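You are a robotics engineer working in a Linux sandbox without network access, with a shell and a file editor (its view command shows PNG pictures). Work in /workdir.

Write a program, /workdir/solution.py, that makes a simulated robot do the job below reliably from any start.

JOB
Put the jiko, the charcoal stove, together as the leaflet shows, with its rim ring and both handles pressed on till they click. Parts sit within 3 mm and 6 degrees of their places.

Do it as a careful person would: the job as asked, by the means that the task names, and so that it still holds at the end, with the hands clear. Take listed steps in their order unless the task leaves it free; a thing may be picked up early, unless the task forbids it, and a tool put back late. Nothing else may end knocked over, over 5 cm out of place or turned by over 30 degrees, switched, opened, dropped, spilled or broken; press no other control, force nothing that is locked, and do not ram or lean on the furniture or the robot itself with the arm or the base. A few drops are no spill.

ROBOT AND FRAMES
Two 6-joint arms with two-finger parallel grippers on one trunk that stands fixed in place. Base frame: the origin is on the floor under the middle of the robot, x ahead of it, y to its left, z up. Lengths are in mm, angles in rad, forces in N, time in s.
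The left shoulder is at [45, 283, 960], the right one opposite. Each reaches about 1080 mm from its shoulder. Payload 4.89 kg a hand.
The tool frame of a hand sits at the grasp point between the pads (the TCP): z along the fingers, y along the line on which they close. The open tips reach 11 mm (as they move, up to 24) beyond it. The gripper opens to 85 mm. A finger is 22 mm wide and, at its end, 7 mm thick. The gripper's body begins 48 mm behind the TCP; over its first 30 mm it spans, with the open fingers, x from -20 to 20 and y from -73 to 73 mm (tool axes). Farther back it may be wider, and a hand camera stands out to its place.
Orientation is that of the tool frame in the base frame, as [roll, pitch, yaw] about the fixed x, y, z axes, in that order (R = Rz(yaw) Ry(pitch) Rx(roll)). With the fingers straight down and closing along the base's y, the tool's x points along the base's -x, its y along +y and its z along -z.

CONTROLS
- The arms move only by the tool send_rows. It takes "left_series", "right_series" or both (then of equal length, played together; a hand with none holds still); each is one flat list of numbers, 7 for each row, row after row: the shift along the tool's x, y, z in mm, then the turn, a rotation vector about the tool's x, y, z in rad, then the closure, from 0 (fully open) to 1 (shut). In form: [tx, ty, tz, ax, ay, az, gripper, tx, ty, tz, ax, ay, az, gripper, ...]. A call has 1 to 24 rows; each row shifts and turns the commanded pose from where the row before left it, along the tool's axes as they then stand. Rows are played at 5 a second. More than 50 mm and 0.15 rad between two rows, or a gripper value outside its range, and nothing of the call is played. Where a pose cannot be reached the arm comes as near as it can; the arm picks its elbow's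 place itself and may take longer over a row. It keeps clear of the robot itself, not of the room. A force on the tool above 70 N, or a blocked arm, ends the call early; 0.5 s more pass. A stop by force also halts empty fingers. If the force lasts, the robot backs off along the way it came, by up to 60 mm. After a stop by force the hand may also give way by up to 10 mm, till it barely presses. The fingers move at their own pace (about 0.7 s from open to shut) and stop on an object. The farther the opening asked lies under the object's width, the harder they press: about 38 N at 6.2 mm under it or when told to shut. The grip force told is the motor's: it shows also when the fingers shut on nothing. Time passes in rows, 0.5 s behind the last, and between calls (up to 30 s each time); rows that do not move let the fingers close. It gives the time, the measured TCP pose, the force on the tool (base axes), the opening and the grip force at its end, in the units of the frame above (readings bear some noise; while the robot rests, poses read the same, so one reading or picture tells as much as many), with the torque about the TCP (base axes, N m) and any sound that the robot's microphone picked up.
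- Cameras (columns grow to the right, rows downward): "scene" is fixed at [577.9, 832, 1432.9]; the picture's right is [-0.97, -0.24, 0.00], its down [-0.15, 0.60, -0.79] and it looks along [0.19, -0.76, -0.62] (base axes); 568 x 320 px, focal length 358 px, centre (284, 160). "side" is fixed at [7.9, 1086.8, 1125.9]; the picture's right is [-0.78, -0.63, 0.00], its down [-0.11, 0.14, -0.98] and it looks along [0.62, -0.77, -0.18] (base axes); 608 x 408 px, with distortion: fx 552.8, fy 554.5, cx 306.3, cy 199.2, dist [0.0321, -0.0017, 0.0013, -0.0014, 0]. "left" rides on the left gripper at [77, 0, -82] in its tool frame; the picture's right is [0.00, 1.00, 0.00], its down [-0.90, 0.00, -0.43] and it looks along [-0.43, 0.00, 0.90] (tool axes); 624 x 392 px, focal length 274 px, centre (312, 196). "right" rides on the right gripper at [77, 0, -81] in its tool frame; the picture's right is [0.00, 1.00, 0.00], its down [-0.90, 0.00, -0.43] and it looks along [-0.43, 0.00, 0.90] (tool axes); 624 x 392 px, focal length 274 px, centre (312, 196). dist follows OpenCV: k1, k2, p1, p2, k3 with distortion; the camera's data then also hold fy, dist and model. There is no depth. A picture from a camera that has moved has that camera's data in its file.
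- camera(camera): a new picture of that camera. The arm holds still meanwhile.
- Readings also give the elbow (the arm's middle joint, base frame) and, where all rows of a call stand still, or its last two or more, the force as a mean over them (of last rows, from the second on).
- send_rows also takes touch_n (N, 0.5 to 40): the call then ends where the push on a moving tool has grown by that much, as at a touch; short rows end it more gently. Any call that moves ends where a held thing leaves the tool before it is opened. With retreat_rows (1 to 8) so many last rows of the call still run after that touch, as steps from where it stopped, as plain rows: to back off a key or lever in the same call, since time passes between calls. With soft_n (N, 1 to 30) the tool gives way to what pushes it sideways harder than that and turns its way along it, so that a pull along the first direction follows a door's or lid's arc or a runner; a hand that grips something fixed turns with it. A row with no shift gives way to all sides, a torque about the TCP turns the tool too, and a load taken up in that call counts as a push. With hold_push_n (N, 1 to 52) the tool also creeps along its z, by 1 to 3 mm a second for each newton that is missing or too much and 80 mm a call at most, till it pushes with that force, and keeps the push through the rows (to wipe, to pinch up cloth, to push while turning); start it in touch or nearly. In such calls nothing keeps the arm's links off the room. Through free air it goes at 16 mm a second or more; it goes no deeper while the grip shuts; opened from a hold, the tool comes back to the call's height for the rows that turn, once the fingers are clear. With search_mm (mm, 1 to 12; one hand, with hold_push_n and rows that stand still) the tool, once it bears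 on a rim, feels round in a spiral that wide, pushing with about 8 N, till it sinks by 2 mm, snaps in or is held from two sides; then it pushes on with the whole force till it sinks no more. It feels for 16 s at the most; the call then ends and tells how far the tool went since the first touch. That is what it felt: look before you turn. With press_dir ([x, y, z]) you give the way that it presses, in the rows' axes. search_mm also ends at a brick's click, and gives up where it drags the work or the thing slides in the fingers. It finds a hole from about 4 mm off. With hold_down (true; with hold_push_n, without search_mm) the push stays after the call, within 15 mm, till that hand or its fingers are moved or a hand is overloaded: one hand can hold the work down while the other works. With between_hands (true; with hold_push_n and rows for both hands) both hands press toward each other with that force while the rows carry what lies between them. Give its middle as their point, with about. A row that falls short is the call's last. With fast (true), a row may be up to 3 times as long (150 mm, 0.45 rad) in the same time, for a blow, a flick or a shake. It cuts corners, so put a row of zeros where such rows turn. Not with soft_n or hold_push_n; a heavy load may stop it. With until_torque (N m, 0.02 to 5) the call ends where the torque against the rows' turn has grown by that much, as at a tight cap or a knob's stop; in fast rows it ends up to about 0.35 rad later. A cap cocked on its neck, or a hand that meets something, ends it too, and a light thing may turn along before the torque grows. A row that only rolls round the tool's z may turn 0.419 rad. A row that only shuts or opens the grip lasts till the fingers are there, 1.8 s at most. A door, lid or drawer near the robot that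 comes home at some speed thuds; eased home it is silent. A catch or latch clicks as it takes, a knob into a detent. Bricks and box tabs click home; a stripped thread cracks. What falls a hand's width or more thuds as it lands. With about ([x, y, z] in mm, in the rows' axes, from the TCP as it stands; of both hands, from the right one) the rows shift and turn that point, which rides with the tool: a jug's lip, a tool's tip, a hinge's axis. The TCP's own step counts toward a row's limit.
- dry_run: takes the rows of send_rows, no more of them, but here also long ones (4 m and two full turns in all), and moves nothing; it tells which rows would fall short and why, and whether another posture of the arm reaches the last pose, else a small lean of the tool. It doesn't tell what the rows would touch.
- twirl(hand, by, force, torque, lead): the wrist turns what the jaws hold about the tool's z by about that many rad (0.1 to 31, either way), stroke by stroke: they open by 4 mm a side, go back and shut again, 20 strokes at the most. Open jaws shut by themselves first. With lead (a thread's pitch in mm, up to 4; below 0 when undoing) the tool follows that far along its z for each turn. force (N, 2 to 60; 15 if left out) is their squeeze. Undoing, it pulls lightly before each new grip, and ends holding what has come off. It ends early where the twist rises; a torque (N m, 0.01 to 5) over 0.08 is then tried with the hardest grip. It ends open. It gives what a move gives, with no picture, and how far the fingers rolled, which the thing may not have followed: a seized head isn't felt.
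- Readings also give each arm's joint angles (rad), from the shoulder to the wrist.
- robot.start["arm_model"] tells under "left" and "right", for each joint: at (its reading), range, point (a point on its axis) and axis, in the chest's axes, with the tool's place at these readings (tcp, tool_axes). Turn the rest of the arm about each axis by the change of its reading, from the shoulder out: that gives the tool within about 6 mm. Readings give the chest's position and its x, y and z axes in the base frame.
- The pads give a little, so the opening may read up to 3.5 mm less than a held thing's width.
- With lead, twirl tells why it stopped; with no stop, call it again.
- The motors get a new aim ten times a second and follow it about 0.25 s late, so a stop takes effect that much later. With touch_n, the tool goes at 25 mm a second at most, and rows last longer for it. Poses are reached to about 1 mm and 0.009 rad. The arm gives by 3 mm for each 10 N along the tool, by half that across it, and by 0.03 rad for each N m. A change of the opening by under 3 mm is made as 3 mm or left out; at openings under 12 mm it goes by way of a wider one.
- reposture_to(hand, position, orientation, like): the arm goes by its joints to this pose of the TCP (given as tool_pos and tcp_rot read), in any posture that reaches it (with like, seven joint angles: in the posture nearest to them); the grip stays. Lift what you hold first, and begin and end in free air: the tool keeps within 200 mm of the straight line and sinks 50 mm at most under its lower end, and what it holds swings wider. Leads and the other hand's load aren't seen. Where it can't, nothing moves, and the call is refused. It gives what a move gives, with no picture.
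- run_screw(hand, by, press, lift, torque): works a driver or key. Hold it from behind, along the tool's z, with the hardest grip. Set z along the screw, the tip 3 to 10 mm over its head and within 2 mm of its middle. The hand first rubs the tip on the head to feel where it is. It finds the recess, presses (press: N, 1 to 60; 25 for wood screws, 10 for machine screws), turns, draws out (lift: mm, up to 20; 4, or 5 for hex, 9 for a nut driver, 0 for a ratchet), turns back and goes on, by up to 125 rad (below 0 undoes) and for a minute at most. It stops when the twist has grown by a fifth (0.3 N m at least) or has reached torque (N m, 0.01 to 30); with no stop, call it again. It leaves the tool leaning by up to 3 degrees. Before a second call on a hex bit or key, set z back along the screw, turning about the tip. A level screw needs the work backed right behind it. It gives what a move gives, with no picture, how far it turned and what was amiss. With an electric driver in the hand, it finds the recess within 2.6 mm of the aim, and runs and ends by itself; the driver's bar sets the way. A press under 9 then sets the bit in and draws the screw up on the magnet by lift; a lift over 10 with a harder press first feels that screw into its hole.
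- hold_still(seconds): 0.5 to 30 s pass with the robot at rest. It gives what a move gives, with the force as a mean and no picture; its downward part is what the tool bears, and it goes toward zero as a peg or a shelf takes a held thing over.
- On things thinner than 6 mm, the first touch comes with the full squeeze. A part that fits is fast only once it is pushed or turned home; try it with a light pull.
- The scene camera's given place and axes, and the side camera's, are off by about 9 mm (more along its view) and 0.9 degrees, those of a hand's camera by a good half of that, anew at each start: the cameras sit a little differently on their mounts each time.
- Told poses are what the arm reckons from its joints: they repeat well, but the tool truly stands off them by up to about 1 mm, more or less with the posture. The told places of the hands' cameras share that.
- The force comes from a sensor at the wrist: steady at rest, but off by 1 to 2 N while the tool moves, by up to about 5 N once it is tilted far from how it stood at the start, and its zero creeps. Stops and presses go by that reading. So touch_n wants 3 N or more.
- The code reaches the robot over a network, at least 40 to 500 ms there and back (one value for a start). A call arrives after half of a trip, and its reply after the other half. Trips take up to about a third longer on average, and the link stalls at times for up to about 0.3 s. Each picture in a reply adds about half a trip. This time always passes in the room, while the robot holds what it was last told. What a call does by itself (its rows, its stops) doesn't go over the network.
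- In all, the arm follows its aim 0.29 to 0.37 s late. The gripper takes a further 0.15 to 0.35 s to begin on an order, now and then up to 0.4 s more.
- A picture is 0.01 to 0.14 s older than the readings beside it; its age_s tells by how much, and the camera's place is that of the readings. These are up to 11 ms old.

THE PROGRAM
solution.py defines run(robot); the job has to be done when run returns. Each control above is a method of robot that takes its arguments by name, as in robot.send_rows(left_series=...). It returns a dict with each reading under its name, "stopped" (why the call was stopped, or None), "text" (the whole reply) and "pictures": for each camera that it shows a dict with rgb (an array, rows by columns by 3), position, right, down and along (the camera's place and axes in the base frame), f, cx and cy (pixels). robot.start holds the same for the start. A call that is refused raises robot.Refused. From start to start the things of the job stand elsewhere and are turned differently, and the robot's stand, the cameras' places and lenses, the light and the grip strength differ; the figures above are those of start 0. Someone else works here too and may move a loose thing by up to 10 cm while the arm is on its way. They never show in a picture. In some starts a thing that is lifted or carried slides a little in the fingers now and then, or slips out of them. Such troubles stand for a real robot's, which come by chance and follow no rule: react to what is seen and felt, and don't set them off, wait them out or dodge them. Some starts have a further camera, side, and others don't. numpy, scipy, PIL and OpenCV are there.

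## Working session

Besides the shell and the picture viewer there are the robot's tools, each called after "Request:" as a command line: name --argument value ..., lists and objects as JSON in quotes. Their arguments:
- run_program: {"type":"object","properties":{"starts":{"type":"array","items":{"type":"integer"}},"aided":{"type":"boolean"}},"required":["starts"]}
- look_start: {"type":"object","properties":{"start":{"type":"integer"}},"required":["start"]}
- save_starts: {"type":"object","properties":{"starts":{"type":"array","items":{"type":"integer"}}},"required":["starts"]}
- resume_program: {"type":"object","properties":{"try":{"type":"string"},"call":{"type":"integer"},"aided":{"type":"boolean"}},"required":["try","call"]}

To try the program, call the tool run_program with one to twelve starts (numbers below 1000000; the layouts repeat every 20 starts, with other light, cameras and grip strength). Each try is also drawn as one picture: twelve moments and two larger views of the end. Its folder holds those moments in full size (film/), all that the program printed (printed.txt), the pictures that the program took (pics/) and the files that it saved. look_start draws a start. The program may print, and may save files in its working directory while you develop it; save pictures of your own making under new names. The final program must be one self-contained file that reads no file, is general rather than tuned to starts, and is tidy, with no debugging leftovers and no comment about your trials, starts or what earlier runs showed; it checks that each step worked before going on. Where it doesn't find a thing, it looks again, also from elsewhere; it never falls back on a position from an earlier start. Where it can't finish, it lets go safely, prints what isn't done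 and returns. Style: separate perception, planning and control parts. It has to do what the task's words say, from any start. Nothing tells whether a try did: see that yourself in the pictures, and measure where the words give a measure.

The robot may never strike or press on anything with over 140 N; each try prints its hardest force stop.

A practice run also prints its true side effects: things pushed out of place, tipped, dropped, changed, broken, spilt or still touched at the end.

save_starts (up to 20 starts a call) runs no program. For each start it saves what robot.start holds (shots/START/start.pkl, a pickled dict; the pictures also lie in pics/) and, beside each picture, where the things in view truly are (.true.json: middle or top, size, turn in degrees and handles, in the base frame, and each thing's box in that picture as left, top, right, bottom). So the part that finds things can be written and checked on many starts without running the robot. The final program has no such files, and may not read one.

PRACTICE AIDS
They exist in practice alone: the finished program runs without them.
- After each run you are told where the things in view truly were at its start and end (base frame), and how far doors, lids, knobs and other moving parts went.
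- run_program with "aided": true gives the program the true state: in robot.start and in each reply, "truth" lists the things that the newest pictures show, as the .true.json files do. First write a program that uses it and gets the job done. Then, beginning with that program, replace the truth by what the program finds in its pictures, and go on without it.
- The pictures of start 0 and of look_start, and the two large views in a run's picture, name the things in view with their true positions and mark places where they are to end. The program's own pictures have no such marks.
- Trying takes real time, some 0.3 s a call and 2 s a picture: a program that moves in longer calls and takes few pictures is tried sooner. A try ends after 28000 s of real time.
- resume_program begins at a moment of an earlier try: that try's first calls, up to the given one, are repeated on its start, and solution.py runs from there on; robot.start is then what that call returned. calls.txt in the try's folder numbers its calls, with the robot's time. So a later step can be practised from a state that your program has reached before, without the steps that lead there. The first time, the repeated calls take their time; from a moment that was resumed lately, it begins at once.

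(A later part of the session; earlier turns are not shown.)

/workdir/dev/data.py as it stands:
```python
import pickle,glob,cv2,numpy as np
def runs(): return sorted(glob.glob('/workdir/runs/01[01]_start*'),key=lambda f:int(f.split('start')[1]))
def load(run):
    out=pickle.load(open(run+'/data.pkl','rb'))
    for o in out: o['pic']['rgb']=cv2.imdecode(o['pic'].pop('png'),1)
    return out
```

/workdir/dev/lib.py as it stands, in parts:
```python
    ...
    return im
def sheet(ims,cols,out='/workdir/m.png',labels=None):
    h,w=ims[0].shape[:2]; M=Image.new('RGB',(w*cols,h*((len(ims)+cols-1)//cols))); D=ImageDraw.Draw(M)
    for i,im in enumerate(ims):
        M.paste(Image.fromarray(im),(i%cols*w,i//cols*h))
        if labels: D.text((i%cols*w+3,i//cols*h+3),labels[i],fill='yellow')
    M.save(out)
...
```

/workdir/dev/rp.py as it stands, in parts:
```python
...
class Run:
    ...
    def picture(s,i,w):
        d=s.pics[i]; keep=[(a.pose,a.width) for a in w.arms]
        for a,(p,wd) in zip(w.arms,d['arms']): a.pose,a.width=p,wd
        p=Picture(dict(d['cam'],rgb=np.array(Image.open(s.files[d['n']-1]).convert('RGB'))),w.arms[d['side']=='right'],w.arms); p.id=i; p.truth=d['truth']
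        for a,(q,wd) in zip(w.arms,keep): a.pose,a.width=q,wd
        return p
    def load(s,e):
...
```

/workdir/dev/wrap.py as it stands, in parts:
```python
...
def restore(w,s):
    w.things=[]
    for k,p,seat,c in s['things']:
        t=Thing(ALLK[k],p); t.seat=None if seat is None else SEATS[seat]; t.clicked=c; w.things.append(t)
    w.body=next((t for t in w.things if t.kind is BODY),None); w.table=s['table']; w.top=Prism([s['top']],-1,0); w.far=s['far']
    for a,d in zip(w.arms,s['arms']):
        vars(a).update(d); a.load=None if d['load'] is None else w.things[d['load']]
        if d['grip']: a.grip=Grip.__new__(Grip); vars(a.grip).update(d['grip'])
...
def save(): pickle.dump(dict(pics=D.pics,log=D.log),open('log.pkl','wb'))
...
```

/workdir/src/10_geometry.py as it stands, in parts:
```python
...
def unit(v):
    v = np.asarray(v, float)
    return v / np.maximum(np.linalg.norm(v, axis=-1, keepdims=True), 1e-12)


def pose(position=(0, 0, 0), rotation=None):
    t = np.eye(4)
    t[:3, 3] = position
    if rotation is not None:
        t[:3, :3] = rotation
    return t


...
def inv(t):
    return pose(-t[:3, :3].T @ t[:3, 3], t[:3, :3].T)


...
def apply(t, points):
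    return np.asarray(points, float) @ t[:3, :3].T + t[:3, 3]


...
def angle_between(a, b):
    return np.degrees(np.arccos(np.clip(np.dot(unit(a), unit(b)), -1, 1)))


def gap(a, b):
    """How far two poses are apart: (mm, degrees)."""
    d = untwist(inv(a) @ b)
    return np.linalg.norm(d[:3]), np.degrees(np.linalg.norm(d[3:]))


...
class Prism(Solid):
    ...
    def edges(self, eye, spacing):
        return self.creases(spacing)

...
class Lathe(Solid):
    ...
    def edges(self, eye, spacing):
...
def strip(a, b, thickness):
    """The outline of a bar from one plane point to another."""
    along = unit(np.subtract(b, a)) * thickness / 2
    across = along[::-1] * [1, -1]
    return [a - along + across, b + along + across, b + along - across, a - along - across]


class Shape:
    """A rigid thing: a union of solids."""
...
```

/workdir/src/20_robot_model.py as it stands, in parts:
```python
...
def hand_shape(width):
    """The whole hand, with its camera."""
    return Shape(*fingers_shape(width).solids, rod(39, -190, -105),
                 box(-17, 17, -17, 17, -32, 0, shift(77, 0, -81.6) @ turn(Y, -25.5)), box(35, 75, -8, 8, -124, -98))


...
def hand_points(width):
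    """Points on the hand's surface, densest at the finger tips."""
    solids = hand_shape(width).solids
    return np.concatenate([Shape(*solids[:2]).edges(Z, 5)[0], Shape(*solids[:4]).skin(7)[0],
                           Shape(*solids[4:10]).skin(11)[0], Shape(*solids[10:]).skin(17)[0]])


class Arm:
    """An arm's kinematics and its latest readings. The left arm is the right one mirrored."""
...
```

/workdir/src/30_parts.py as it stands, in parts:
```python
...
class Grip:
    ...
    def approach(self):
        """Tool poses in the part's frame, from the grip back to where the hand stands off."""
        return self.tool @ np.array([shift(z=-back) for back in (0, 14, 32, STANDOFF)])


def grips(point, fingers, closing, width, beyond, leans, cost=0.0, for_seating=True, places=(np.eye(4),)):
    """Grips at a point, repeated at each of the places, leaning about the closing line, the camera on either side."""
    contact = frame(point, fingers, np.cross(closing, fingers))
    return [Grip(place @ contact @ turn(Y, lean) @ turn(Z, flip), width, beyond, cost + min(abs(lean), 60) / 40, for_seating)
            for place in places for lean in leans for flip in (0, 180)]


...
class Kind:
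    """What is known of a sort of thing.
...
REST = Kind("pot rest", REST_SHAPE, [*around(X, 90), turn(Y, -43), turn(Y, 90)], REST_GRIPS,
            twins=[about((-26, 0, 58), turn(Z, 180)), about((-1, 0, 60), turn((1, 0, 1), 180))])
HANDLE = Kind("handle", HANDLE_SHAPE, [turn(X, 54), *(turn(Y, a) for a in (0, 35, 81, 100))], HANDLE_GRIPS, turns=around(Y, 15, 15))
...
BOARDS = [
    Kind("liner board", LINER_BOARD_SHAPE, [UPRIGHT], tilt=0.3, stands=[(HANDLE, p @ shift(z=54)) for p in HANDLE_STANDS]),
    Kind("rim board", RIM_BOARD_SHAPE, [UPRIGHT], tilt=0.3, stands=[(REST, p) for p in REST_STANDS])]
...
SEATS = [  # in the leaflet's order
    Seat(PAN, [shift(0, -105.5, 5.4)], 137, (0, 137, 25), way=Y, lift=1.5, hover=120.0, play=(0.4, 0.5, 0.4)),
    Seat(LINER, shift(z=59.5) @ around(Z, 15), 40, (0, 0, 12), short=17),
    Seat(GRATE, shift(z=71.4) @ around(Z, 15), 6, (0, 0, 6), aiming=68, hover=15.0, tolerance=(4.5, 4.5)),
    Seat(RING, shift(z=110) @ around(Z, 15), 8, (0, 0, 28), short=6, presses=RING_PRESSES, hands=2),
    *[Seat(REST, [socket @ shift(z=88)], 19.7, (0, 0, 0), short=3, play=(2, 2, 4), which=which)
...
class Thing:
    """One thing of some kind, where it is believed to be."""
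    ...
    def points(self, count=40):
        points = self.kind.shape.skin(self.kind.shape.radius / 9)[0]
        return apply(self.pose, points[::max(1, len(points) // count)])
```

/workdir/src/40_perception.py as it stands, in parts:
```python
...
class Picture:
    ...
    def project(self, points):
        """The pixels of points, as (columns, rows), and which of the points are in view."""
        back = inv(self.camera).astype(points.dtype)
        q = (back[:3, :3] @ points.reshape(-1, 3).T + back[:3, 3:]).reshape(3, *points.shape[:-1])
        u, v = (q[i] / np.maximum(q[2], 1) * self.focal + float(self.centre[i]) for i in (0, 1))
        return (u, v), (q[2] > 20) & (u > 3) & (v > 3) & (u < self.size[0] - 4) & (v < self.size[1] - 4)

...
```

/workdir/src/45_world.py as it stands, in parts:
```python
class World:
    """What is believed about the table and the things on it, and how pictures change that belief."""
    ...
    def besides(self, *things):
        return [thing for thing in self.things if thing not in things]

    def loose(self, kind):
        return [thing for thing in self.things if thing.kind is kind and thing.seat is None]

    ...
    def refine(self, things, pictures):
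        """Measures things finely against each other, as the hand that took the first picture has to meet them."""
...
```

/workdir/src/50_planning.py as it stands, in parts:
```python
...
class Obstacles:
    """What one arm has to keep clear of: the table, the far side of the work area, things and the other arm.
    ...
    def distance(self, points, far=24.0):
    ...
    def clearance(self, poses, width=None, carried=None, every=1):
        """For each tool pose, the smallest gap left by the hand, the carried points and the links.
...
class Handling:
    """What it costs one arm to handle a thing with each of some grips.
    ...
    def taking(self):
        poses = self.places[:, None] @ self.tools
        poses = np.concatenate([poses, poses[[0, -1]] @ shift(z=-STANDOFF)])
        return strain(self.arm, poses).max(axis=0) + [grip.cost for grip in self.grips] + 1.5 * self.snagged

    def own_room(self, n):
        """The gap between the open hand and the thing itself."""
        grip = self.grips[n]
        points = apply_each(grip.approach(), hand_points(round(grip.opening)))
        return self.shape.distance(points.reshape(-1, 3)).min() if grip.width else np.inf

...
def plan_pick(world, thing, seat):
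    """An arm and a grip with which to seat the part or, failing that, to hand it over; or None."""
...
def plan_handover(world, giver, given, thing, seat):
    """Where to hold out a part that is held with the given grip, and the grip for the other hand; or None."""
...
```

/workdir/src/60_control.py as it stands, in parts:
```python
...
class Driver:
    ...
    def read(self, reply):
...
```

```bash
cd /workdir; python dev/fin.py 016; . dev/S.sh; cat dev/S.sh; S 016_start235 404 416; S 016_start222 160 260 | cut -c1-220
```

```text
016_start222   pan(-0.0,1.4,0|0) line(0.0,2.0,0|0) grat(1.0,1.0,0|0) ring(0.1,-0.0,0|0) rest(0.6,-0.0,0|0) rest(0.2,0.7,0|0) rest(0.4,0.2,0|0) hand(0.2,-0.3,0|0) hand(-0.1,1.2,0|0)
016_start223   pan(-0.0,0.5,0|0) line(-0.0,-0.0,0|0) grat(1.0,1.0,0|0) ring(-0.0,-0.0,0|0) rest(-0.6,-0.5,0|0) rest(-1.4,1.5,0|0) rest(-0.0,-0.0,0|0) hand(-0.2,-1.0,0|0) hand(0.2,1.0,0|0)
016_start224   pan(1.0,1.0,0|0) line(-0.9,0.4,0|0) grat(1.0,1.5,0|0) ring(0.1,0.5,0|0) rest(0.2,0.2,0|0) rest(0.4,-0.3,0|0) rest(-0.4,-0.5,0|0) hand(0.3,-0.8,0|0) hand(-0.1,0.7,0|0)
016_start227   pan(-1.0,1.5,0|0) line(0.0,1.0,0|0) grat(1.0,1.0,0|0) ring(-0.0,-0.0,0|0) rest(-0.6,-1.5,0|1) rest(-0.4,1.5,0|0) rest(-0.0,-0.0,0|0) hand(0.2,1.0,0|0) hand(-0.2,-1.0,0|0)
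016_start230   pan(1.0,0.4,0|0) line(1.0,1.9,0|0) grat(2.0,0.9,0|0) ring(-0.1,-0.0,0|0) rest(0.6,0.1,0|0) rest(-0.2,0.7,0|0) rest(1.4,0.9,0|0) hand(-0.2,-0.3,0|0) hand(0.1,1.2,0|0)
016_start231   pan(1.0,0.9,0|0) line(-0.1,0.5,0|0) grat(-0.0,1.5,0|0) ring(-0.1,0.5,0|0) rest(-0.4,0.7,0|0) rest(-0.2,0.2,0|0) rest(-0.6,0.5,0|0) hand(-0.2,1.2,0|0) hand(0.1,-0.3,0|0)
016_start232   pan(-1.0,1.0,0|0) line(0.0,1.5,0|0) grat(-0.0,-0.5,0|0) ring(0.0,0.5,0|0) rest(0.4,-1.0,0|0) rest(-0.4,-0.0,0|0) rest(0.0,0.5,0|0) hand(-0.2,-0.5,0|0) hand(0.2,1.5,0|0)
016_start234   pan(-0.0,1.4,0|0) line(0.1,-0.0,0|0) grat(0.1,-1.0,0|0) ring(0.1,-0.0,0|0) rest(-0.8,-0.3,0|0) rest(-0.6,1.1,0|0) rest(0.6,-0.0,0|0) hand(0.2,0.7,0|0) hand(-0.1,-0.8,0|0)
016_start235   pan(-1.0,0.4,0|0) line(-0.1,-0.0,0|0) grat(-1.1,-0.0,0|0) ring(-0.1,-0.0,0|0) rest(-1.2,-0.1,0|0) rest(-0.0,1.0,0|0) rest(-0.1,1.0,0|2) hand(-0.3,-0.5,0|0) hand(388.2,-22.1,-97|81)!!
016_start236   pan(-0.0,1.0,0|0) line(0.0,0.5,0|0) grat(1.0,1.5,0|0) ring(0.0,0.5,0|0) rest(0.4,1.0,0|0) rest(-0.4,1.0,0|0) rest(1.0,0.5,0|0) hand(0.2,0.5,0|0) hand(-0.2,-0.5,0|0)
016_start237   pan(-1.0,0.4,0|0) line(0.1,-0.0,0|0) grat(0.1,-1.0,0|0) ring(0.1,-0.0,0|0) rest(-0.8,-0.3,0|2) rest(-0.6,0.1,0|0) rest(-1.4,-0.1,0|0) hand(-0.1,0.2,0|0) hand(0.2,-0.3,0|0)
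016_start238   pan(1.0,0.9,0|0) line(-1.0,1.5,0|0) grat(-0.1,0.5,0|0) ring(-0.1,0.5,0|0) rest(-0.4,-0.3,0|0) rest(-0.2,0.2,0|0) rest(0.4,0.5,0|0) hand(0.1,-0.3,0|0) hand(-0.2,0.2,0|0)
S () 
{ 
    awk -v a=$2 -v b=$3 '{n=substr($0,2,3)+0} n>=a&&n<=b' runs/$1/log.txt | grep -v "see body\|fine body" | cut -c1-190 | sed 's/ cpu *[0-9]*\]/]/; s/stopped in row//; s/the commanded pose is now the measured one//; s/  */ /g'
}
[406 834s] see handle 119/0.92 moved 1.1mm 0.5d err [-0.3 0.4 0.7] yaw 0 tilt 0/0
[406 834s] fine handle moved 1.4mm 0.6d err [0.2 1.5 1.4] yaw 0 tilt 0/0 SEAT 0.8mm 0.7d [-0.6 0.4 -0.4]
[406 834s] fill ======== handle 8
[410 842s] see handle 146/0.93 moved 1.1mm 1.7d err [ 0.6 -0.1 0.1] yaw -170 tilt 81/81
[410 842s] stand_body ========
[410 842s] SETBACK no grip reaches the handle
[410 842s] recover 
[410 842s] fill ======== handle 8
[414 848s] see handle 116/0.86 moved 1.1mm 1.7d err [0.4 0.2 1. ] yaw -180 tilt 80/81
[414 848s] stand_body ========
[414 848s] SETBACK no grip reaches the handle
[414 848s] recover 
[414 848s] fill ======== handle 8
[160 355s] see rim ring 243/0.79 241/0.79 moved 0.2mm 9.8d err [0.2 0.3 0.4] yaw 0 tilt 0/0
[160 355s] close_in rim ring w24 pt[-65.5 55. 24. ] l [818.8 389.7 791.4] lean 0 slack 0.96
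[163 368s] see rim ring 121/0.80 moved 0.2mm 2.3d err [0.2 0.1 0.3] yaw 0 tilt 0/0
[163 368s] fine rim ring moved 0.2mm 3.3d err [0.2 0.2 0.3] yaw 0 tilt 0/0 
[169 378s] widths [24.1] [array([ 0.6, -0.2, 1. ])]
[170 381s] 7 (left hand): the held thing left the tool; | heard None l [822.3 392.3 825.9] F[ 0.1 -0.1 0. ] w0.0
[170 381s] SETBACK the rim ring left the left hand
[170 381s] recover 
[171 386s] fill ======== rim ring 3
[175 393s] see rim ring 247/0.82 moved 1.6mm 5.5d err [0.4 0.4 0.4] yaw 0 tilt 0/0
[175 393s] close_in rim ring w24 pt[-65.5 55. 24. ] l [815.3 387.4 791.3] lean 0 slack 0.43
[179 404s] see rim ring 116/0.82 moved 0.4mm 0.4d err [0.7 0.6 0.5] yaw 0 tilt 0/0
[179 404s] fine rim ring moved 0.4mm 3.0d err [0.7 0.6 0.5] yaw 0 tilt 0/0 
[185 415s] widths [23.4] [array([ 0.2, -0.6, -0.9])]
[187 418s] see rim ring 106/0.88 moved 0.3mm 0.9d err [ 0.2 -0.1 0.2] yaw 0 tilt 0/0
[187 418s] insert l [821.2 41.1 892.7] lean 1 slack 0.45
[187 418s] aim 
[192 432s] see rim ring 240/0.89 moved 0.4mm 0.3d err [0.1 0.4 0.1] yaw 0 tilt 1/1
[192 432s] fine rim ring moved 0.4mm 0.2d err [ 0.4 -0.5 0.4] yaw 0 tilt 1/1 
[200 444s] see rim ring 313/0.84 moved 0.5mm 0.1d err [-0.4 -0.5 0. ] yaw 0 tilt 0/0
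[200 444s] fine rim ring moved 0.4mm 0.2d err [-0.2 -0.2 0. ] yaw 0 tilt 0/0 
[203 449s] aimed [820.8 40.8 904.9] remaining 11.3
[204 452s] 7 (left hand): TOUCH | heard None l [820.9 40.9 894.7] F[ 0.2 0.2 -0.9] w23.4
[204 452s] let_go l [820.9 40.9 894.7] F[ 0.2 0.2 -0.9] w23.4 remaining 1.6
[207 459s] check 
[211 463s] see rim ring 456/0.92 moved 1.7mm 1.4d err [0.1 0.1 0.6] yaw 0 tilt 0/0
[211 463s] fine rim ring moved 0.7mm 0.8d err [-0.3 0.6 0.6] yaw 0 tilt 0/0 SEAT 1.8mm 0.1d [-0. -0.5 1.7]
[211 463s] press_home 
[218 484s] 7 (left hand): TOUCH | heard None l [851.5 51.1 905.3] F[0.7 0. 1.8] w0.0
[220 489s] 8 (right hand): TOUCH | heard None r [ 846.9 -124.6 903.8] F[0. 0. 1.5] w0.0
[220 489s] press 
[223 493s] None | heard snap l [851. 51.4 904.1] F[-0.3 0.5 10.9] w0.0 r [ 846.7 -124.7 902.7] F[-0.7 0.2 11.1] w0.0
[224 494s] clicked True
[225 498s] check 
[229 501s] see rim ring 383/0.91 moved 1.0mm 1.4d err [ 0.4 -1. 0.8] yaw 0 tilt 0/0
[229 501s] fine rim ring moved 1.7mm 0.5d err [0. 0.7 0.4] yaw 0 tilt 0/0 SEAT 0.9mm 0.1d [-0.8 -0.1 0.5]
[229 501s] fill ======== pot rest 4
[234 516s] see pot rest 112/0.92 moved 0.9mm 2.7d err [-1. -0.2 -0.1] yaw 0 tilt 4/3
[234 516s] close_in pot rest w8 pt[ 1.5 0. 56. ] l [708.5 156.1 815.5] lean 48 slack 0.32
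[237 522s] see pot rest 35/0.95 moved 1.6mm 1.3d err [-0.9 -1.7 -0.3] yaw -0 tilt 4/3
[237 522s] fine pot rest moved 0.4mm 0.7d err [-1.1 -0.6 -0.1] yaw -0 tilt 4/3 
[239 527s] 6 (left hand): TOUCH | heard None l [708.6 162.5 821.1] F[1.9 0.1 1.8] w24.1
[240 530s] SETBACK a finger met something on its way to the pot rest
[240 530s] recover 
[240 530s] fill ======== pot rest 4
[244 538s] see pot rest 97/0.92 moved 0.8mm 0.7d err [-0.3 -0.5 -0.5] yaw -0 tilt 3/3
[244 538s] close_in pot rest w8 pt[ 1.5 0. 56. ] l [712.7 242.7 815. ] lean 48 slack 0.35
[246 541s] see pot rest 35/0.94 moved 1.8mm 0.5d err [-0.2 -2.4 -0.6] yaw -0 tilt 3/3
[246 541s] fine pot rest moved 0.9mm 0.2d err [ 0. -1.2 -0.9] yaw -0 tilt 3/3 
[250 548s] 7 (left hand): TOUCH | heard None l [713.3 246.8 820.1] F[ 1.8 -0.3 1.8] w24.1
[251 552s] SETBACK a finger met something on its way to the pot rest
[251 552s] recover 
[251 552s] fill ======== pot rest 4
[255 559s] see pot rest 107/0.94 moved 0.8mm 0.8d err [-0.1 -0.7 -0.3] yaw -0 tilt 3/3
[255 559s] close_in pot rest w8 pt[ 1.5 0. 56. ] l [717.8 329.6 815.2] lean 48 slack 0.39
[257 562s] see pot rest 30/0.87 moved 0.7mm 0.8d err [-0.1 -1.3 -0. ] yaw -1 tilt 3/3
[257 562s] fine pot rest moved 0.8mm 0.4d err [ 0.1 -1.4 -0.1] yaw -0 tilt 3/3 
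```

View /workdir/runs/016_start235/film.png

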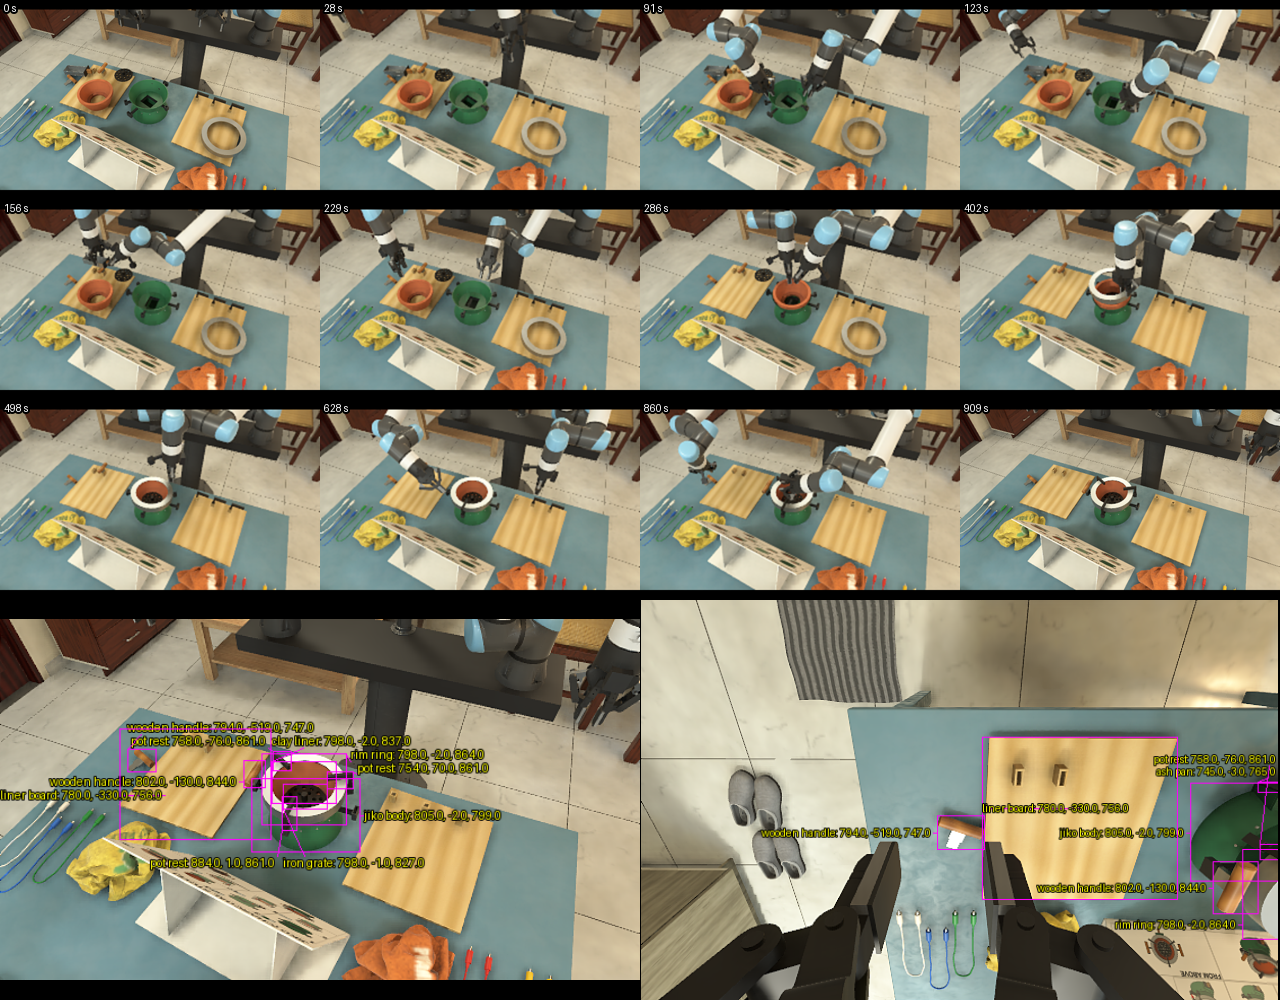

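```bash
cd /workdir; cat dev/x6.py; ls runs/016_start235/state* runs/016_start232/state* runs/016_start222/state*; . dev/S.sh; S 016_start232 330 350;  S 016_start222 360 380
```

```text
exec(open('/workdir/dev/rp.py').read())
def world(run,n):
    w=World([Arm('left'),Arm('right')]); restore(w,pickle.load(open(f'/workdir/runs/{run}/state_{n}.pkl','rb'))); return w
if __name__=='__main__':
  for run,n,si in (('015_start207',235,4),('015_start207',254,4),('015_start206',363,6),('015_start206',392,6),('015_start204',324,6)):
    w=world(run,n); arm=next(a for a in w.arms if a.load); seat=SEATS[si]; h=Handling(w,arm,arm.load,[arm.grip],[arm.load.pose]); g=arm.grip
    P=w.body.pose@seat.stations()@seat.poses[0]
    print(run,n,w.body.pose[:3,3],'reach',h.seating(seat)[0],'slack',arm.slack(P@g.tool).round(2).tolist(),arm.slack(P[-1]@g.approach()).round(2).tolist(),'clear',h.obstacles.clearance(P@g.tool,g.width),h.obstacles.clearance(P[-1]@g.approach(),g.opening))
  w=world('015_start203',364); t=w.loose(REST)[0]; print(t.pose, t.points(300)[:,2].min()-w.table)
  for arm in w.arms:
    h=Handling(w,arm,t,REST.grips,[t.pose]); c=h.taking()
    for n in np.argsort(c)[:8]: g=REST.grips[n]; print(arm.side,g.width,g.point,f'{c[n]:.1f}',h.obstacles.clearance(t.pose@g.approach(),g.opening),h.obstacles.clearance(t.pose@g.tool,g.width),f'{h.own_room(n):.1f}')
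runs/016_start222/state_120.pkl
runs/016_start222/state_132.pkl
runs/016_start222/state_156.pkl
runs/016_start222/state_171.pkl
runs/016_start222/state_187.pkl
runs/016_start222/state_229.pkl
runs/016_start222/state_240.pkl
runs/016_start222/state_251.pkl
runs/016_start222/state_26.pkl
runs/016_start222/state_264.pkl
runs/016_start222/state_288.pkl
runs/016_start222/state_301.pkl
runs/016_start222/state_322.pkl
runs/016_start222/state_338.pkl
runs/016_start222/state_362.pkl
runs/016_start222/state_366.pkl
runs/016_start222/state_381.pkl
runs/016_start222/state_408.pkl
runs/016_start222/state_421.pkl
runs/016_start222/state_435.pkl
runs/016_start222/state_46.pkl
runs/016_start222/state_60.pkl
runs/016_start222/state_87.pkl
runs/016_start222/state_99.pkl
runs/016_start232/state_102.pkl
runs/016_start232/state_125.pkl
runs/016_start232/state_139.pkl
runs/016_start232/state_162.pkl
runs/016_start232/state_175.pkl
runs/016_start232/state_222.pkl
runs/016_start232/state_235.pkl
runs/016_start232/state_257.pkl
runs/016_start232/state_26.pkl
runs/016_start232/state_272.pkl
runs/016_start232/state_298.pkl
runs/016_start232/state_314.pkl
runs/016_start232/state_335.pkl
runs/016_start232/state_339.pkl
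runs/016_start232/state_354.pkl
runs/016_start232/state_371.pkl
runs/016_start232/state_402.pkl
runs/016_start232/state_418.pkl
runs/016_start232/state_432.pkl
runs/016_start232/state_44.pkl
runs/016_start232/state_58.pkl
runs/016_start232/state_89.pkl
runs/016_start235/state_105.pkl
runs/016_start235/state_120.pkl
runs/016_start235/state_142.pkl
runs/016_start235/state_154.pkl
runs/016_start235/state_176.pkl
runs/016_start235/state_191.pkl
runs/016_start235/state_237.pkl
runs/016_start235/state_253.pkl
runs/016_start235/state_26.pkl
runs/016_start235/state_289.pkl
runs/016_start235/state_303.pkl
runs/016_start235/state_326.pkl
runs/016_start235/state_340.pkl
runs/016_start235/state_361.pkl
runs/016_start235/state_376.pkl
runs/016_start235/state_406.pkl
runs/016_start235/state_410.pkl
runs/016_start235/state_414.pkl
runs/016_start235/state_418.pkl
runs/016_start235/state_422.pkl
runs/016_start235/state_426.pkl
runs/016_start235/state_430.pkl
runs/016_start235/state_434.pkl
runs/016_start235/state_438.pkl
runs/016_start235/state_442.pkl
runs/016_start235/state_446.pkl
runs/016_start235/state_46.pkl
runs/016_start235/state_60.pkl
runs/016_start235/state_73.pkl
[331 721s] check 
[335 725s] see pot rest 102/0.91 moved 0.2mm 0.3d err [ 0.4 -0.3 -0.1] yaw 0 tilt 0/0
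[335 725s] fine pot rest moved 0.3mm 0.2d err [ 0.3 -0.1 0.1] yaw 1 tilt 0/0 SEAT 0.4mm 0.3d [-0.1 -0.4 0.1]
[335 725s] fill ======== handle 7
[339 733s] see handle 153/0.91 moved 1.5mm 1.7d err [-0.3 -0.4 -1.5] yaw -176 tilt 82/81
[339 733s] stand_body ========
[339 733s] SETBACK no grip reaches the handle
[339 733s] recover 
[339 733s] fill ======== handle 7
[343 740s] see handle 106/0.84 moved 2.9mm 1.6d err [ 0.5 1.2 -1.4] yaw 2 tilt 102/102
[343 740s] close_in handle w79 pt[0. 0. 0.] r [ 656.9 -537.8 758.5] lean 3 slack 0.66
[346 749s] see handle 61/0.84 moved 1.9mm 0.7d err [ 0.4 -0. 0. ] yaw -1 tilt 102/102
[346 749s] fine handle moved 2.1mm 0.5d err [ 0.3 -0.3 0. ] yaw -0 tilt 102/102 
[362 771s] see pot rest 66/0.88 moved 0.8mm 0.3d err [ 0.2 -1.4 -0.1] yaw 0 tilt 0/0
[362 771s] fine pot rest moved 0.8mm 0.1d err [ 0. -0.6 -0.1] yaw 0 tilt 0/0 SEAT 0.9mm 0.3d [-0.3 0.1 0.8]
[362 771s] fill ======== handle 7
[366 779s] see handle 125/0.88 moved 1.6mm 2.5d err [ 0. -0.1 -1.7] yaw 5 tilt 82/82
[366 779s] stand_body ========
[366 779s] SETBACK no grip reaches the handle
[366 779s] recover 
[366 779s] fill ======== handle 7
[370 786s] see handle 127/0.88 moved 1.6mm 1.2d err [ 0.1 -0.9 -1.9] yaw 2 tilt 71/71
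[370 786s] close_in handle w79 pt[0. 0. 0.] r [ 824.6 -521.1 767.3] lean 11 slack 0.90
[373 793s] see handle 67/0.90 moved 0.5mm 1.3d err [-0.1 -1.1 -1.4] yaw 5 tilt 71/71
[373 793s] fine handle moved 0.3mm 0.4d err [-0.2 -1.1 -1.7] yaw 2 tilt 71/71 
[379 804s] widths [80.1] [array([ 0. , -0.5, -0.4])]
```

```bash
cd /workdir; cat > dev/x7.py <<'EOF'
exec(open('/workdir/dev/rp.py').read())
def world(run,n):
    w=World([Arm('left'),Arm('right')]); restore(w,pickle.load(open(f'/workdir/runs/{run}/state_{n}.pkl','rb'))); return w
if __name__=='__main__':
  for run,n,si in (('016_start235',410,8),('016_start232',339,7),('016_start222',366,7)):
    w=world(run,n); t=max(w.loose(HANDLE),key=lambda t:-abs(angle_between(t.pose[:3,2],Z)-81)); print(run,t.pose[:3,3], t.points(3000)[:,2].min()-w.table,w.table, [ (b.kind.name,b.kind.shape.distance(apply(inv(b.pose),t.points(999)),99).min().round(1)) for b in w.besides(t) if b.kind in BOARDS or b.kind is HANDLE])
    t0=time.time(); print(plan_pick(w,t,SEATS[si]),time.time()-t0)
    arm=w.arms[1]
    h=Handling(w,arm,t,HANDLE.grips,[t.pose]); c=h.taking(); k=0
    for n in np.argsort(c)[:np.isfinite(c).sum()]:
        g=HANDLE.grips[n]; a=h.obstacles.clearance(t.pose@g.approach(),g.opening); b=h.obstacles.clearance(t.pose@g.tool,g.width); o=h.own_room(n)
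        if min(a.min(),b.min(),o)>-1.5 and k<14:
            k+=1; print('  ',g.width,g.point,g.for_seating,f'{c[n]:.1f} lean {angle_between((t.pose@g.tool)[:3,2],-Z):.0f}',a,b,f'{o:.1f}', 'HO' if plan_handover(w,arm,g,t,SEATS[si]) else '-')
EOF
python dev/x7.py
```

```text
016_start235 [ 775.3 -511.7  750.3] -2.710716873592105 742.0861067214094 [('liner board', np.int64(2)), ('rim board', np.int64(99)), ('handle', np.int64(99))]
None 0.40924978256225586
   26 [  0.   0. -24.] False 1.6 lean 6 [ 0.8 14.7 24.  24. ] [-0.6] 2.2 HO
   26 [  0.   0. -24.] False 1.7 lean 9 [ 0.3 14.1 24.  24. ] [-1.1] 3.0 HO
   20 [ 0. 27.  0.] False 4.3 lean 6 [-0.2 13.7 24.  24. ] [-0.5] 2.9 HO
   20 [ 0. 27.  0.] False 4.3 lean 6 [-0.2 13.7 24.  24. ] [-0.5] 2.9 HO
   20 [ 0. 27.  0.] False 4.4 lean 9 [-1.3 12.5 24.  24. ] [-1.3] 2.9 HO
   20 [ 0. 27.  0.] False 4.4 lean 9 [-1.3 12.5 24.  24. ] [-1.3] 2.9 HO
016_start232 [ 719.8 -500.3  757.4] 6.366903671401587 740.7228074488872 [('liner board', np.int64(-2)), ('rim board', np.int64(99)), ('handle', np.int64(11))]
None 0.38486146926879883
   26 [  0.   0. -24.] False 1.6 lean 7 [ 1.3 15.1 24.  24. ] [-0.3] 2.2 HO
   26 [  0.   0. -24.] False 1.6 lean 7 [ 1.3 15.1 24.  24. ] [-0.3] 2.2 HO
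   26 [  0.   0. -24.] False 1.6 lean 8 [ 1.  14.9 24.  24. ] [-0.5] 3.0 HO
   26 [  0.   0. -24.] False 1.6 lean 8 [ 1.  14.9 24.  24. ] [-0.5] 3.0 HO
   79 [0. 0. 0.] True 2.6 lean 7 [-1.3 -0.4 15.  24. ] [0.8] 3.1 HO
   79 [0. 0. 0.] True 2.6 lean 7 [-1.3 -0.4 15.  24. ] [0.8] 3.1 HO
   79 [0. 0. 0.] True 2.6 lean 8 [-1.4 -0.1 13.6 24. ] [0.1] 3.1 HO
   79 [0. 0. 0.] True 2.6 lean 8 [-1.4 -0.1 13.6 24. ] [0.1] 3.1 HO
   79 [0. 0. 0.] True 2.8 lean 37 [-0.8  0.5 14.4 24. ] [-1.4] 3.1 -
   79 [0. 0. 0.] True 2.8 lean 37 [-0.8  0.5 14.4 24. ] [-1.4] 3.1 -
   79 [0. 0. 0.] True 2.9 lean 22 [-0.4 -0.1 15.8 24. ] [0.] 3.1 HO
   79 [0. 0. 0.] True 2.9 lean 22 [-0.4 -0.1 15.8 24. ] [0.] 3.1 HO
   79 [0. 0. 0.] True 2.9 lean 23 [-1.1 -0.  11.8 24. ] [0.2] 3.1 HO
   79 [0. 0. 0.] True 2.9 lean 23 [-1.1 -0.  11.8 24. ] [0.2] 3.1 HO
016_start222 [ 723.3 -530.7  755.3] -0.18790598821487947 739.9082452764221 [('rim board', np.int64(99)), ('liner board', np.int64(0)), ('handle', np.int64(10))]
None 0.47604942321777344
   26 [  0.   0. -24.] False 1.7 lean 11 [ 4.  17.8 24.  24. ] [1.2] 2.2 HO
   26 [  0.   0. -24.] False 1.7 lean 12 [ 3.8 17.4 24.  24. ] [0.9] 3.0 HO
   26 [  0.   0. -24.] False 1.8 lean 11 [ 4.  17.8 24.  24. ] [1.2] 2.2 HO
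   26 [  0.   0. -24.] False 1.9 lean 25 [ 1.3 14.  22.8 24. ] [-1.4] 2.9 HO
   26 [  0.   0. -24.] False 1.9 lean 12 [ 3.8 17.4 24.  24. ] [0.9] 3.0 HO
   26 [  0.   0. -24.] False 2.3 lean 25 [ 1.3 14.  22.8 24. ] [-1.4] 2.9 HO
   79 [0. 0. 0.] True 2.7 lean 11 [-1.1  3.5 21.2 24. ] [1.4] 3.1 HO
   79 [0. 0. 0.] True 2.7 lean 12 [-1.5  2.8 20.4 24. ] [1.1] 3.1 HO
   79 [0. 0. 0.] True 2.8 lean 11 [-1.1  3.5 21.2 24. ] [1.4] 3.1 HO
   79 [0. 0. 0.] True 2.8 lean 38 [-1.3  1.2 17.8 24. ] [-0.3] 3.1 -
   79 [0. 0. 0.] True 2.9 lean 12 [-1.5  2.8 20.4 24. ] [1.1] 3.1 HO
   79 [0. 0. 0.] True 2.9 lean 23 [-1.   2.3 19.2 24. ] [1.6] 3.1 -
   79 [0. 0. 0.] True 3.0 lean 23 [-1.   2.3 19.2 24. ] [1.6] 3.1 -
   79 [0. 0. 0.] True 3.2 lean 38 [-1.3  1.2 17.8 24. ] [-0.3] 3.1 -
```

```bash
cd /workdir; cat > dev/x8.py <<'EOF'
import pickle,glob,re,numpy as np,sys
np.set_printoptions(precision=1,suppress=True,linewidth=200)
for d in sorted(glob.glob(f'/workdir/runs/{sys.argv[1]}*')):
    s=pickle.load(open(sorted(glob.glob(d+'/state_*.pkl'))[0],'rb')); E={}
    for l in open(d+'/log.txt'):
        m=re.search(r'(see|fine) (.*?) +[-\d].*err \[(.*?)\]',l)
        if m: E.setdefault(m[2].replace(' moved','').strip(),[]).append([float(x) for x in m[3].split()])
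    print(d[-3:],'table %.1f'%s['table'],' '.join(f"{k[-4:]} {np.median(v,axis=0)}" for k,v in E.items() if 'moved' not in k))
EOF
python dev/x8.py 016; grep -c . runs/016*/log.txt; grep "found" runs/016_start235/log.txt | head -12
```

```text
222 table 739.9 body [ 0.4 -0.8 -0.1]  pan [-1.9 -0.3  0.5] iner [ 0.1 -1.1  0.5] rate [ 0.3 -0.3 -0.7] ring [0.2 0.2 0.4] rest [ 0.2 -0.3 -0.2] ndle [ 0.1 -0.5 -0.7]
223 table 740.5 body [-0.2  0.1  0.5]  pan [-1.   0.2  0.5] iner [-0.3 -0.1  0.6] rate [-0.2  0.8 -0.3] ring [ 0.2 -0.2  0.9] rest [ 0.2 -0.3  0.3] ndle [ 0.5  0.2 -0.3]
224 table 740.0 body [0.2 0.1 0. ]  pan [-2.1 -0.3  0.6] iner [0.1 0.3 0.3] rate [ 0.6 -0.2 -0.9] ring [-0.3 -0.6  0.5] rest [-0.3 -0.4 -0.2] ndle [ 0.4 -0.2 -0.5]
227 table 741.2 body [ 0.3 -0.6  1.2]  pan [-1.6 -0.5  1.4] iner [ 0.1 -0.6  1.5] rate [ 0.5 -0.1  0.4] ring [ 0.  -0.1  1.4] rest [ 0.  -0.6  0.6] ndle [ 0.6 -0.2  0.3]
230 table 740.9 body [ 0.  -0.3  0.9]  pan [-1.2  0.   1.2] iner [-0.1 -0.2  1.4] rate [ 0.2 -0.2 -0.2] ring [-0.1  0.1  1.2] rest [0.3 0.2 0.2] ndle [-0.1 -0.2  0.1]
231 table 740.7 body [1.  1.  0.7]  pan [-1.3  0.8  0.9] iner [-0.1  0.4  1.2] rate [0.  0.8 0.2] ring [0.  0.5 1.1] rest [0.4 0.8 0.4] ndle [ 0.5  0.5 -0.3]
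232 table 740.7 body [ 0.3 -0.5  0.7]  pan [-1.1 -0.9  0.9] iner [-0.3 -0.1  0.8] rate [ 0.5  0.2 -0.2] ring [-0.5 -0.2  1.1] rest [-0.3 -0.2  0.2] ndle [ 0.1 -0.3 -0.1]
234 table 739.7 body [ 0.3  0.7 -0.3]  pan [-0.7  0.3  0. ] iner [0.1 0.6 0.2] rate [ 1.1  0.2 -0.6] ring [0.1 0.7 0.5] rest [ 0.5  0.7 -0.2] ndle [ 0.5  0.4 -0.9]
235 table 742.1 body [-0.1  0.4  2.1]  pan [-0.9  1.1  1.8] iner [-0.2  0.2  2.3] rate [0.3 0.7 1.1] ring [-0.8 -0.2  2.6] rest [-0.5 -0.3  1.2] ndle [0.4 0.4 0.7]
236 table 740.7 body [ 0.9 -0.1  0.7]  pan [-1.5  0.3  1.4] iner [ 0.3 -0.1  0.9] rate [ 0.2 -0.1  0.3] ring [0.1 0.1 1.3] rest [0.2 0.1 0.4] ndle [0.5 0.3 0.2]
237 table 740.3 body [-0.2  0.3  0.3]  pan [-1.6  0.   0.5] iner [0.1 0.1 0.6] rate [ 0.2  0.2 -0.7] ring [-0.2 -0.6  0.5] rest [-0.1 -0.2  0. ] ndle [-0.2  0.2 -0.2]
238 table 740.2 body [-0.1  0.2  0.2]  pan [-1.5  0.6  0.7] iner [-0.2 -0.2  0.9] rate [ 0.2  0.6 -0.4] ring [-0.6 -0.1  1. ] rest [-0.4 -0.1 -0.1] ndle [-0.1 -0.2 -0.4]
runs/016_start222/log.txt:323
runs/016_start223/log.txt:287
runs/016_start224/log.txt:308
runs/016_start227/log.txt:309
runs/016_start230/log.txt:311
runs/016_start231/log.txt:300
runs/016_start232/log.txt:302
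runs/016_start234/log.txt:298
runs/016_start235/log.txt:295
runs/016_start236/log.txt:297
runs/016_start237/log.txt:298
runs/016_start238/log.txt:290
[ 26    42s cpu   9]     found body       1836/0.88 err [1.3 3.  4.5] yaw 0 tilt 0/0
[ 26    42s cpu  10]     found clay liner 916/0.90 err [-0.1  0.1  3.3] yaw 0 tilt 0/0
[ 26    42s cpu  11]     found grate      248/0.92 err [-1.2  0.1  0.2] yaw 0 tilt 0/0
[ 26    42s cpu  12]     found rim ring   660/0.93 err [-0.2 -0.2  3.4] yaw 0 tilt 0/0
[ 26    42s cpu  15]     found liner board 606/0.93 err [-0.3 -1.1  2.9] yaw -0 tilt 0/0
[ 26    42s cpu  15]     found rim board  952/0.96 err [-0.6  0.4  3. ] yaw 0 tilt 0/0
[ 26    42s cpu  21]     found ash pan    420/0.87 err [0.1 1.2 2.6] yaw 1 tilt 4/4
[ 26    42s cpu  23]     found pot rest   135/0.91 err [-0.6 -0.7  1.2] yaw 0 tilt 1/1
[ 26    42s cpu  24]     found pot rest   88/0.85 err [-0.2 -0.3  1.4] yaw 0 tilt 2/1
[ 26    42s cpu  24]     found pot rest   80/0.86 err [-0.6 -0.3  1.5] yaw 0 tilt 1/1
[ 26    42s cpu  27]     found handle     98/0.85 err [0.3 0.1 1.1] yaw 179 tilt 81/81
[ 26    42s cpu  27]     found handle     90/0.85 err [-0.4  1.8  2.2] yaw 0 tilt 5/0
```

```bash
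cd /workdir; cat > /tmp/a.py <<'EOF'
__name__='x'; exec(open('/workdir/dev/x7.py').read())
r=Run('016_start222')
for call,stop in ((237,[708.6,162.5,821.1]),(246,[713.3,246.8,820.1])):
    e=r.at(call,'refine'); w,a,ps=r.load(e); t=a[0][0]; w.refine(*a); arm=w.arms[0]
    g=min(REST.grips,key=lambda g:sum(gap(t.pose@g.approach()[-1],arm.pose)))
    T=t.pose@g.tool; print(T.round(2)); ob=Obstacles(w,arm,[t],partner=())
    for name,P in (('goal',T),('stop',pose(stop,T[:3,:3]))):
        pts=hand_points(24); d=ob.distance(apply(P,pts)); i=np.argsort(d)[:3]; print(name,d[i],pts[i].tolist(), 'own',t.kind.shape.distance(apply(inv(t.pose)@P,pts)).min())
EOF
python /tmp/a.py; grep -n "^23[6-9]\|^24[0-1]\|^ *23[6-9]" runs/016_start222/calls.txt | cut -c1-300; grep -h "close_in pot rest" runs/016*/log.txt | cut -c20-140 | awk '{print $4,$5,$6,$7,$8,$9,$(NF-2)}' | sort | uniq -c | sort -rn | head -30
```

```text
[[  0.    1.   -0.1 708. ]
 [  0.7  -0.1  -0.7 155.8]
 [ -0.8  -0.   -0.7 815.6]
 [  0.    0.    0.    1. ]]
goal [4.2 4.4 4.6] [[95.78803860841398, 8.5, -81.50199362905786], [84.67197491697381, 8.5, -77.94065567712948], [84.67197491697381, -8.5, -77.94065567712948]] own 8.149999999999995
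stop [4.4 4.5 4.5] [[84.67197491697381, -8.5, -77.94065567712948], [95.78803860841398, 8.5, -81.50199362905786], [95.78803860841398, -8.5, -81.50199362905786]] own 8.02784964460127
[[  0.    1.   -0.  713.1]
 [  0.7  -0.1  -0.7 242. ]
 [ -0.7   0.   -0.7 814.6]
 [  0.    0.    0.    1. ]]
goal [4.5 4.5 4.5] [[95.78803860841398, 8.5, -81.50199362905786], [84.67197491697381, -8.5, -77.94065567712948], [84.67197491697381, 8.5, -77.94065567712948]] own 8.149999999999878
stop [4.4 4.5 4.5] [[95.78803860841398, 8.5, -81.50199362905786], [84.67197491697381, 8.5, -77.94065567712948], [84.67197491697381, -8.5, -77.94065567712948]] own 8.077848374297567
236:236 522.3 s send_rows
237:237 522.5 s camera
238:238 525.0 s send_rows
239:239 526.9 s send_rows
240:240 530.3 s send_rows
241:241 534.0 s send_rows
     14 rest w8 pt[ 1.5 0. 56. 3
      7 rest w8 pt[ 1.5 0. 56. 33
      5 rest w8 pt[ 1.5 0. 56. 18
      4 rest w8 pt[ 1.5 0. 56. 4
      3 rest w8 pt[ 1.5 0. 56. 48
      2 rest w8 pt[ 1.5 0. 56. 27
      2 rest w8 pt[ 1.5 0. 56. 12
      1 rest w8 pt[-7. 0. 59.] l 48
```

```bash
cd /workdir; sed -n '/^def overlay/,/^def calibrated/p' dev/lib.py; cat > /tmp/a.py <<'EOF'
exec(open('/workdir/dev/rp.py').read())
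cands=[]
for name in ('016_start222','016_start223','016_start230'):
    r=Run(name); w=World([Arm('left'),Arm('right')]); restore(w,r.log[-1]['state'])
    for i,d in enumerate(r.pics):
        k=d['side']=='right'; cam=d['arms'][k][0]@w.arms[k].mount; oc=d['arms'][1-k][0]@w.arms[1-k].mount
        q=apply(inv(cam),oc[:3,3]); 
        if q[2]>60 and abs(q[0]/q[2])<.85 and abs(q[1]/q[2])<.5: cands.append((np.linalg.norm(q),name,i,unit(apply(inv(oc),cam[:3,3]))))
cands.sort(key=first)
pick=[]
for c in cands:
    if all(c[3]@p[3]<.85 for p in pick): pick.append(c)
ims=[]
for c in pick[:6]:
    r=Run(c[1]); w=World([Arm('left'),Arm('right')]); restore(w,r.log[-1]['state']); p=r.picture(c[2],w); d=r.pics[c[2]]; k=d['side']=='right'
    T=d['arms'][1-k][0]; p.robot=[]; print(c)
    th=Thing(Kind('h',Shape(*hand_shape(20).solids[-2:]),[]),T)
    (u,v),_=p.project(apply(T,[[80,0,-95.]])); 
    im=Image.fromarray(np.uint8(255*(p.rgb/255)**.5)).resize((624*4,392*4),Image.BICUBIC); dr=ImageDraw.Draw(im)
    pts=th.kind.shape.edges(Z,2)[0]; (a,b),_=p.project(apply(T,pts))
    for x,y in zip(a,b): dr.ellipse([4*x+1,4*y+1,4*x+3,4*y+3],fill='red')
    ims.append(im.crop((int(4*u[0]-250),int(4*v[0]-250),int(4*u[0]+250),int(4*v[0]+250))))
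M=Image.new('RGB',(1500,1000))
for i,im in enumerate(ims): M.paste(im,(i%3*500,i//3*500))
M.save('/workdir/m.png')
EOF
python /tmp/a.py
```

```text
def overlay(p,things,S=2,crop=None,gamma=.75,robot=False):
    im=cv2.resize((255*(p.rgb/255)**gamma).astype(np.uint8),None,fx=S,fy=S,interpolation=cv2.INTER_CUBIC)
    allb=[(t.kind.shape,t.pose) for t in things]
    for sh,W in allb+(p.robot if robot else []):
        eye=p.camera[:3,3]; q=apply(W,sh.edges(apply(inv(W),eye),1.2/S)[0]); uv,ok=p.project(q); uv=np.stack(uv,-1)
        ok[ok]=unblocked(allb+p.robot,eye,q[ok],.6); uv=((uv[ok]+.5)*S).astype(int); im[uv[:,1],uv[:,0]]=(255,0,255)
    if crop is not None:
        c,(w,h)=crop; u,v=(np.array(p.project(np.array([c],float))[0])[:,0]*S).astype(int); u=int(np.clip(u-w//2,0,im.shape[1]-w)); v=int(np.clip(v-h//2,0,im.shape[0]-h)); im=im[v:v+h,u:u+w]
    return im
def sheet(ims,cols,out='/workdir/m.png',labels=None):
    h,w=ims[0].shape[:2]; M=Image.new('RGB',(w*cols,h*((len(ims)+cols-1)//cols))); D=ImageDraw.Draw(M)
    for i,im in enumerate(ims):
        M.paste(Image.fromarray(im),(i%cols*w,i//cols*h))
        if labels: D.text((i%cols*w+3,i//cols*h+3),labels[i],fill='yellow')
    M.save(out)
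PAL=np.array([(0,120,160),(230,220,60),(255,130,0),(220,0,0),(0,200,0),(255,255,255),(70,0,120)])
def tintmap(p): return (np.einsum('khw,kc->hwc',p.tints/255,PAL)).astype(np.uint8)
def calibrated(k):
(np.float64(150.90213685341953), '016_start230', 58, array([-0.6, -0.6, -0.4]))
(np.float64(165.07082158081312), '016_start230', 130, array([-0.5, -0.8,  0.3]))
(np.float64(232.08075463151687), '016_start223', 23, array([-1. , -0.1, -0. ]))
(np.float64(235.14045751236586), '016_start230', 55, array([-0.8,  0.5,  0.1]))
(np.float64(242.41219203361615), '016_start223', 57, array([-0.4,  0.9,  0.3]))
(np.float64(246.94657856033436), '016_start222', 107, array([0.8, 0.3, 0.5]))
```

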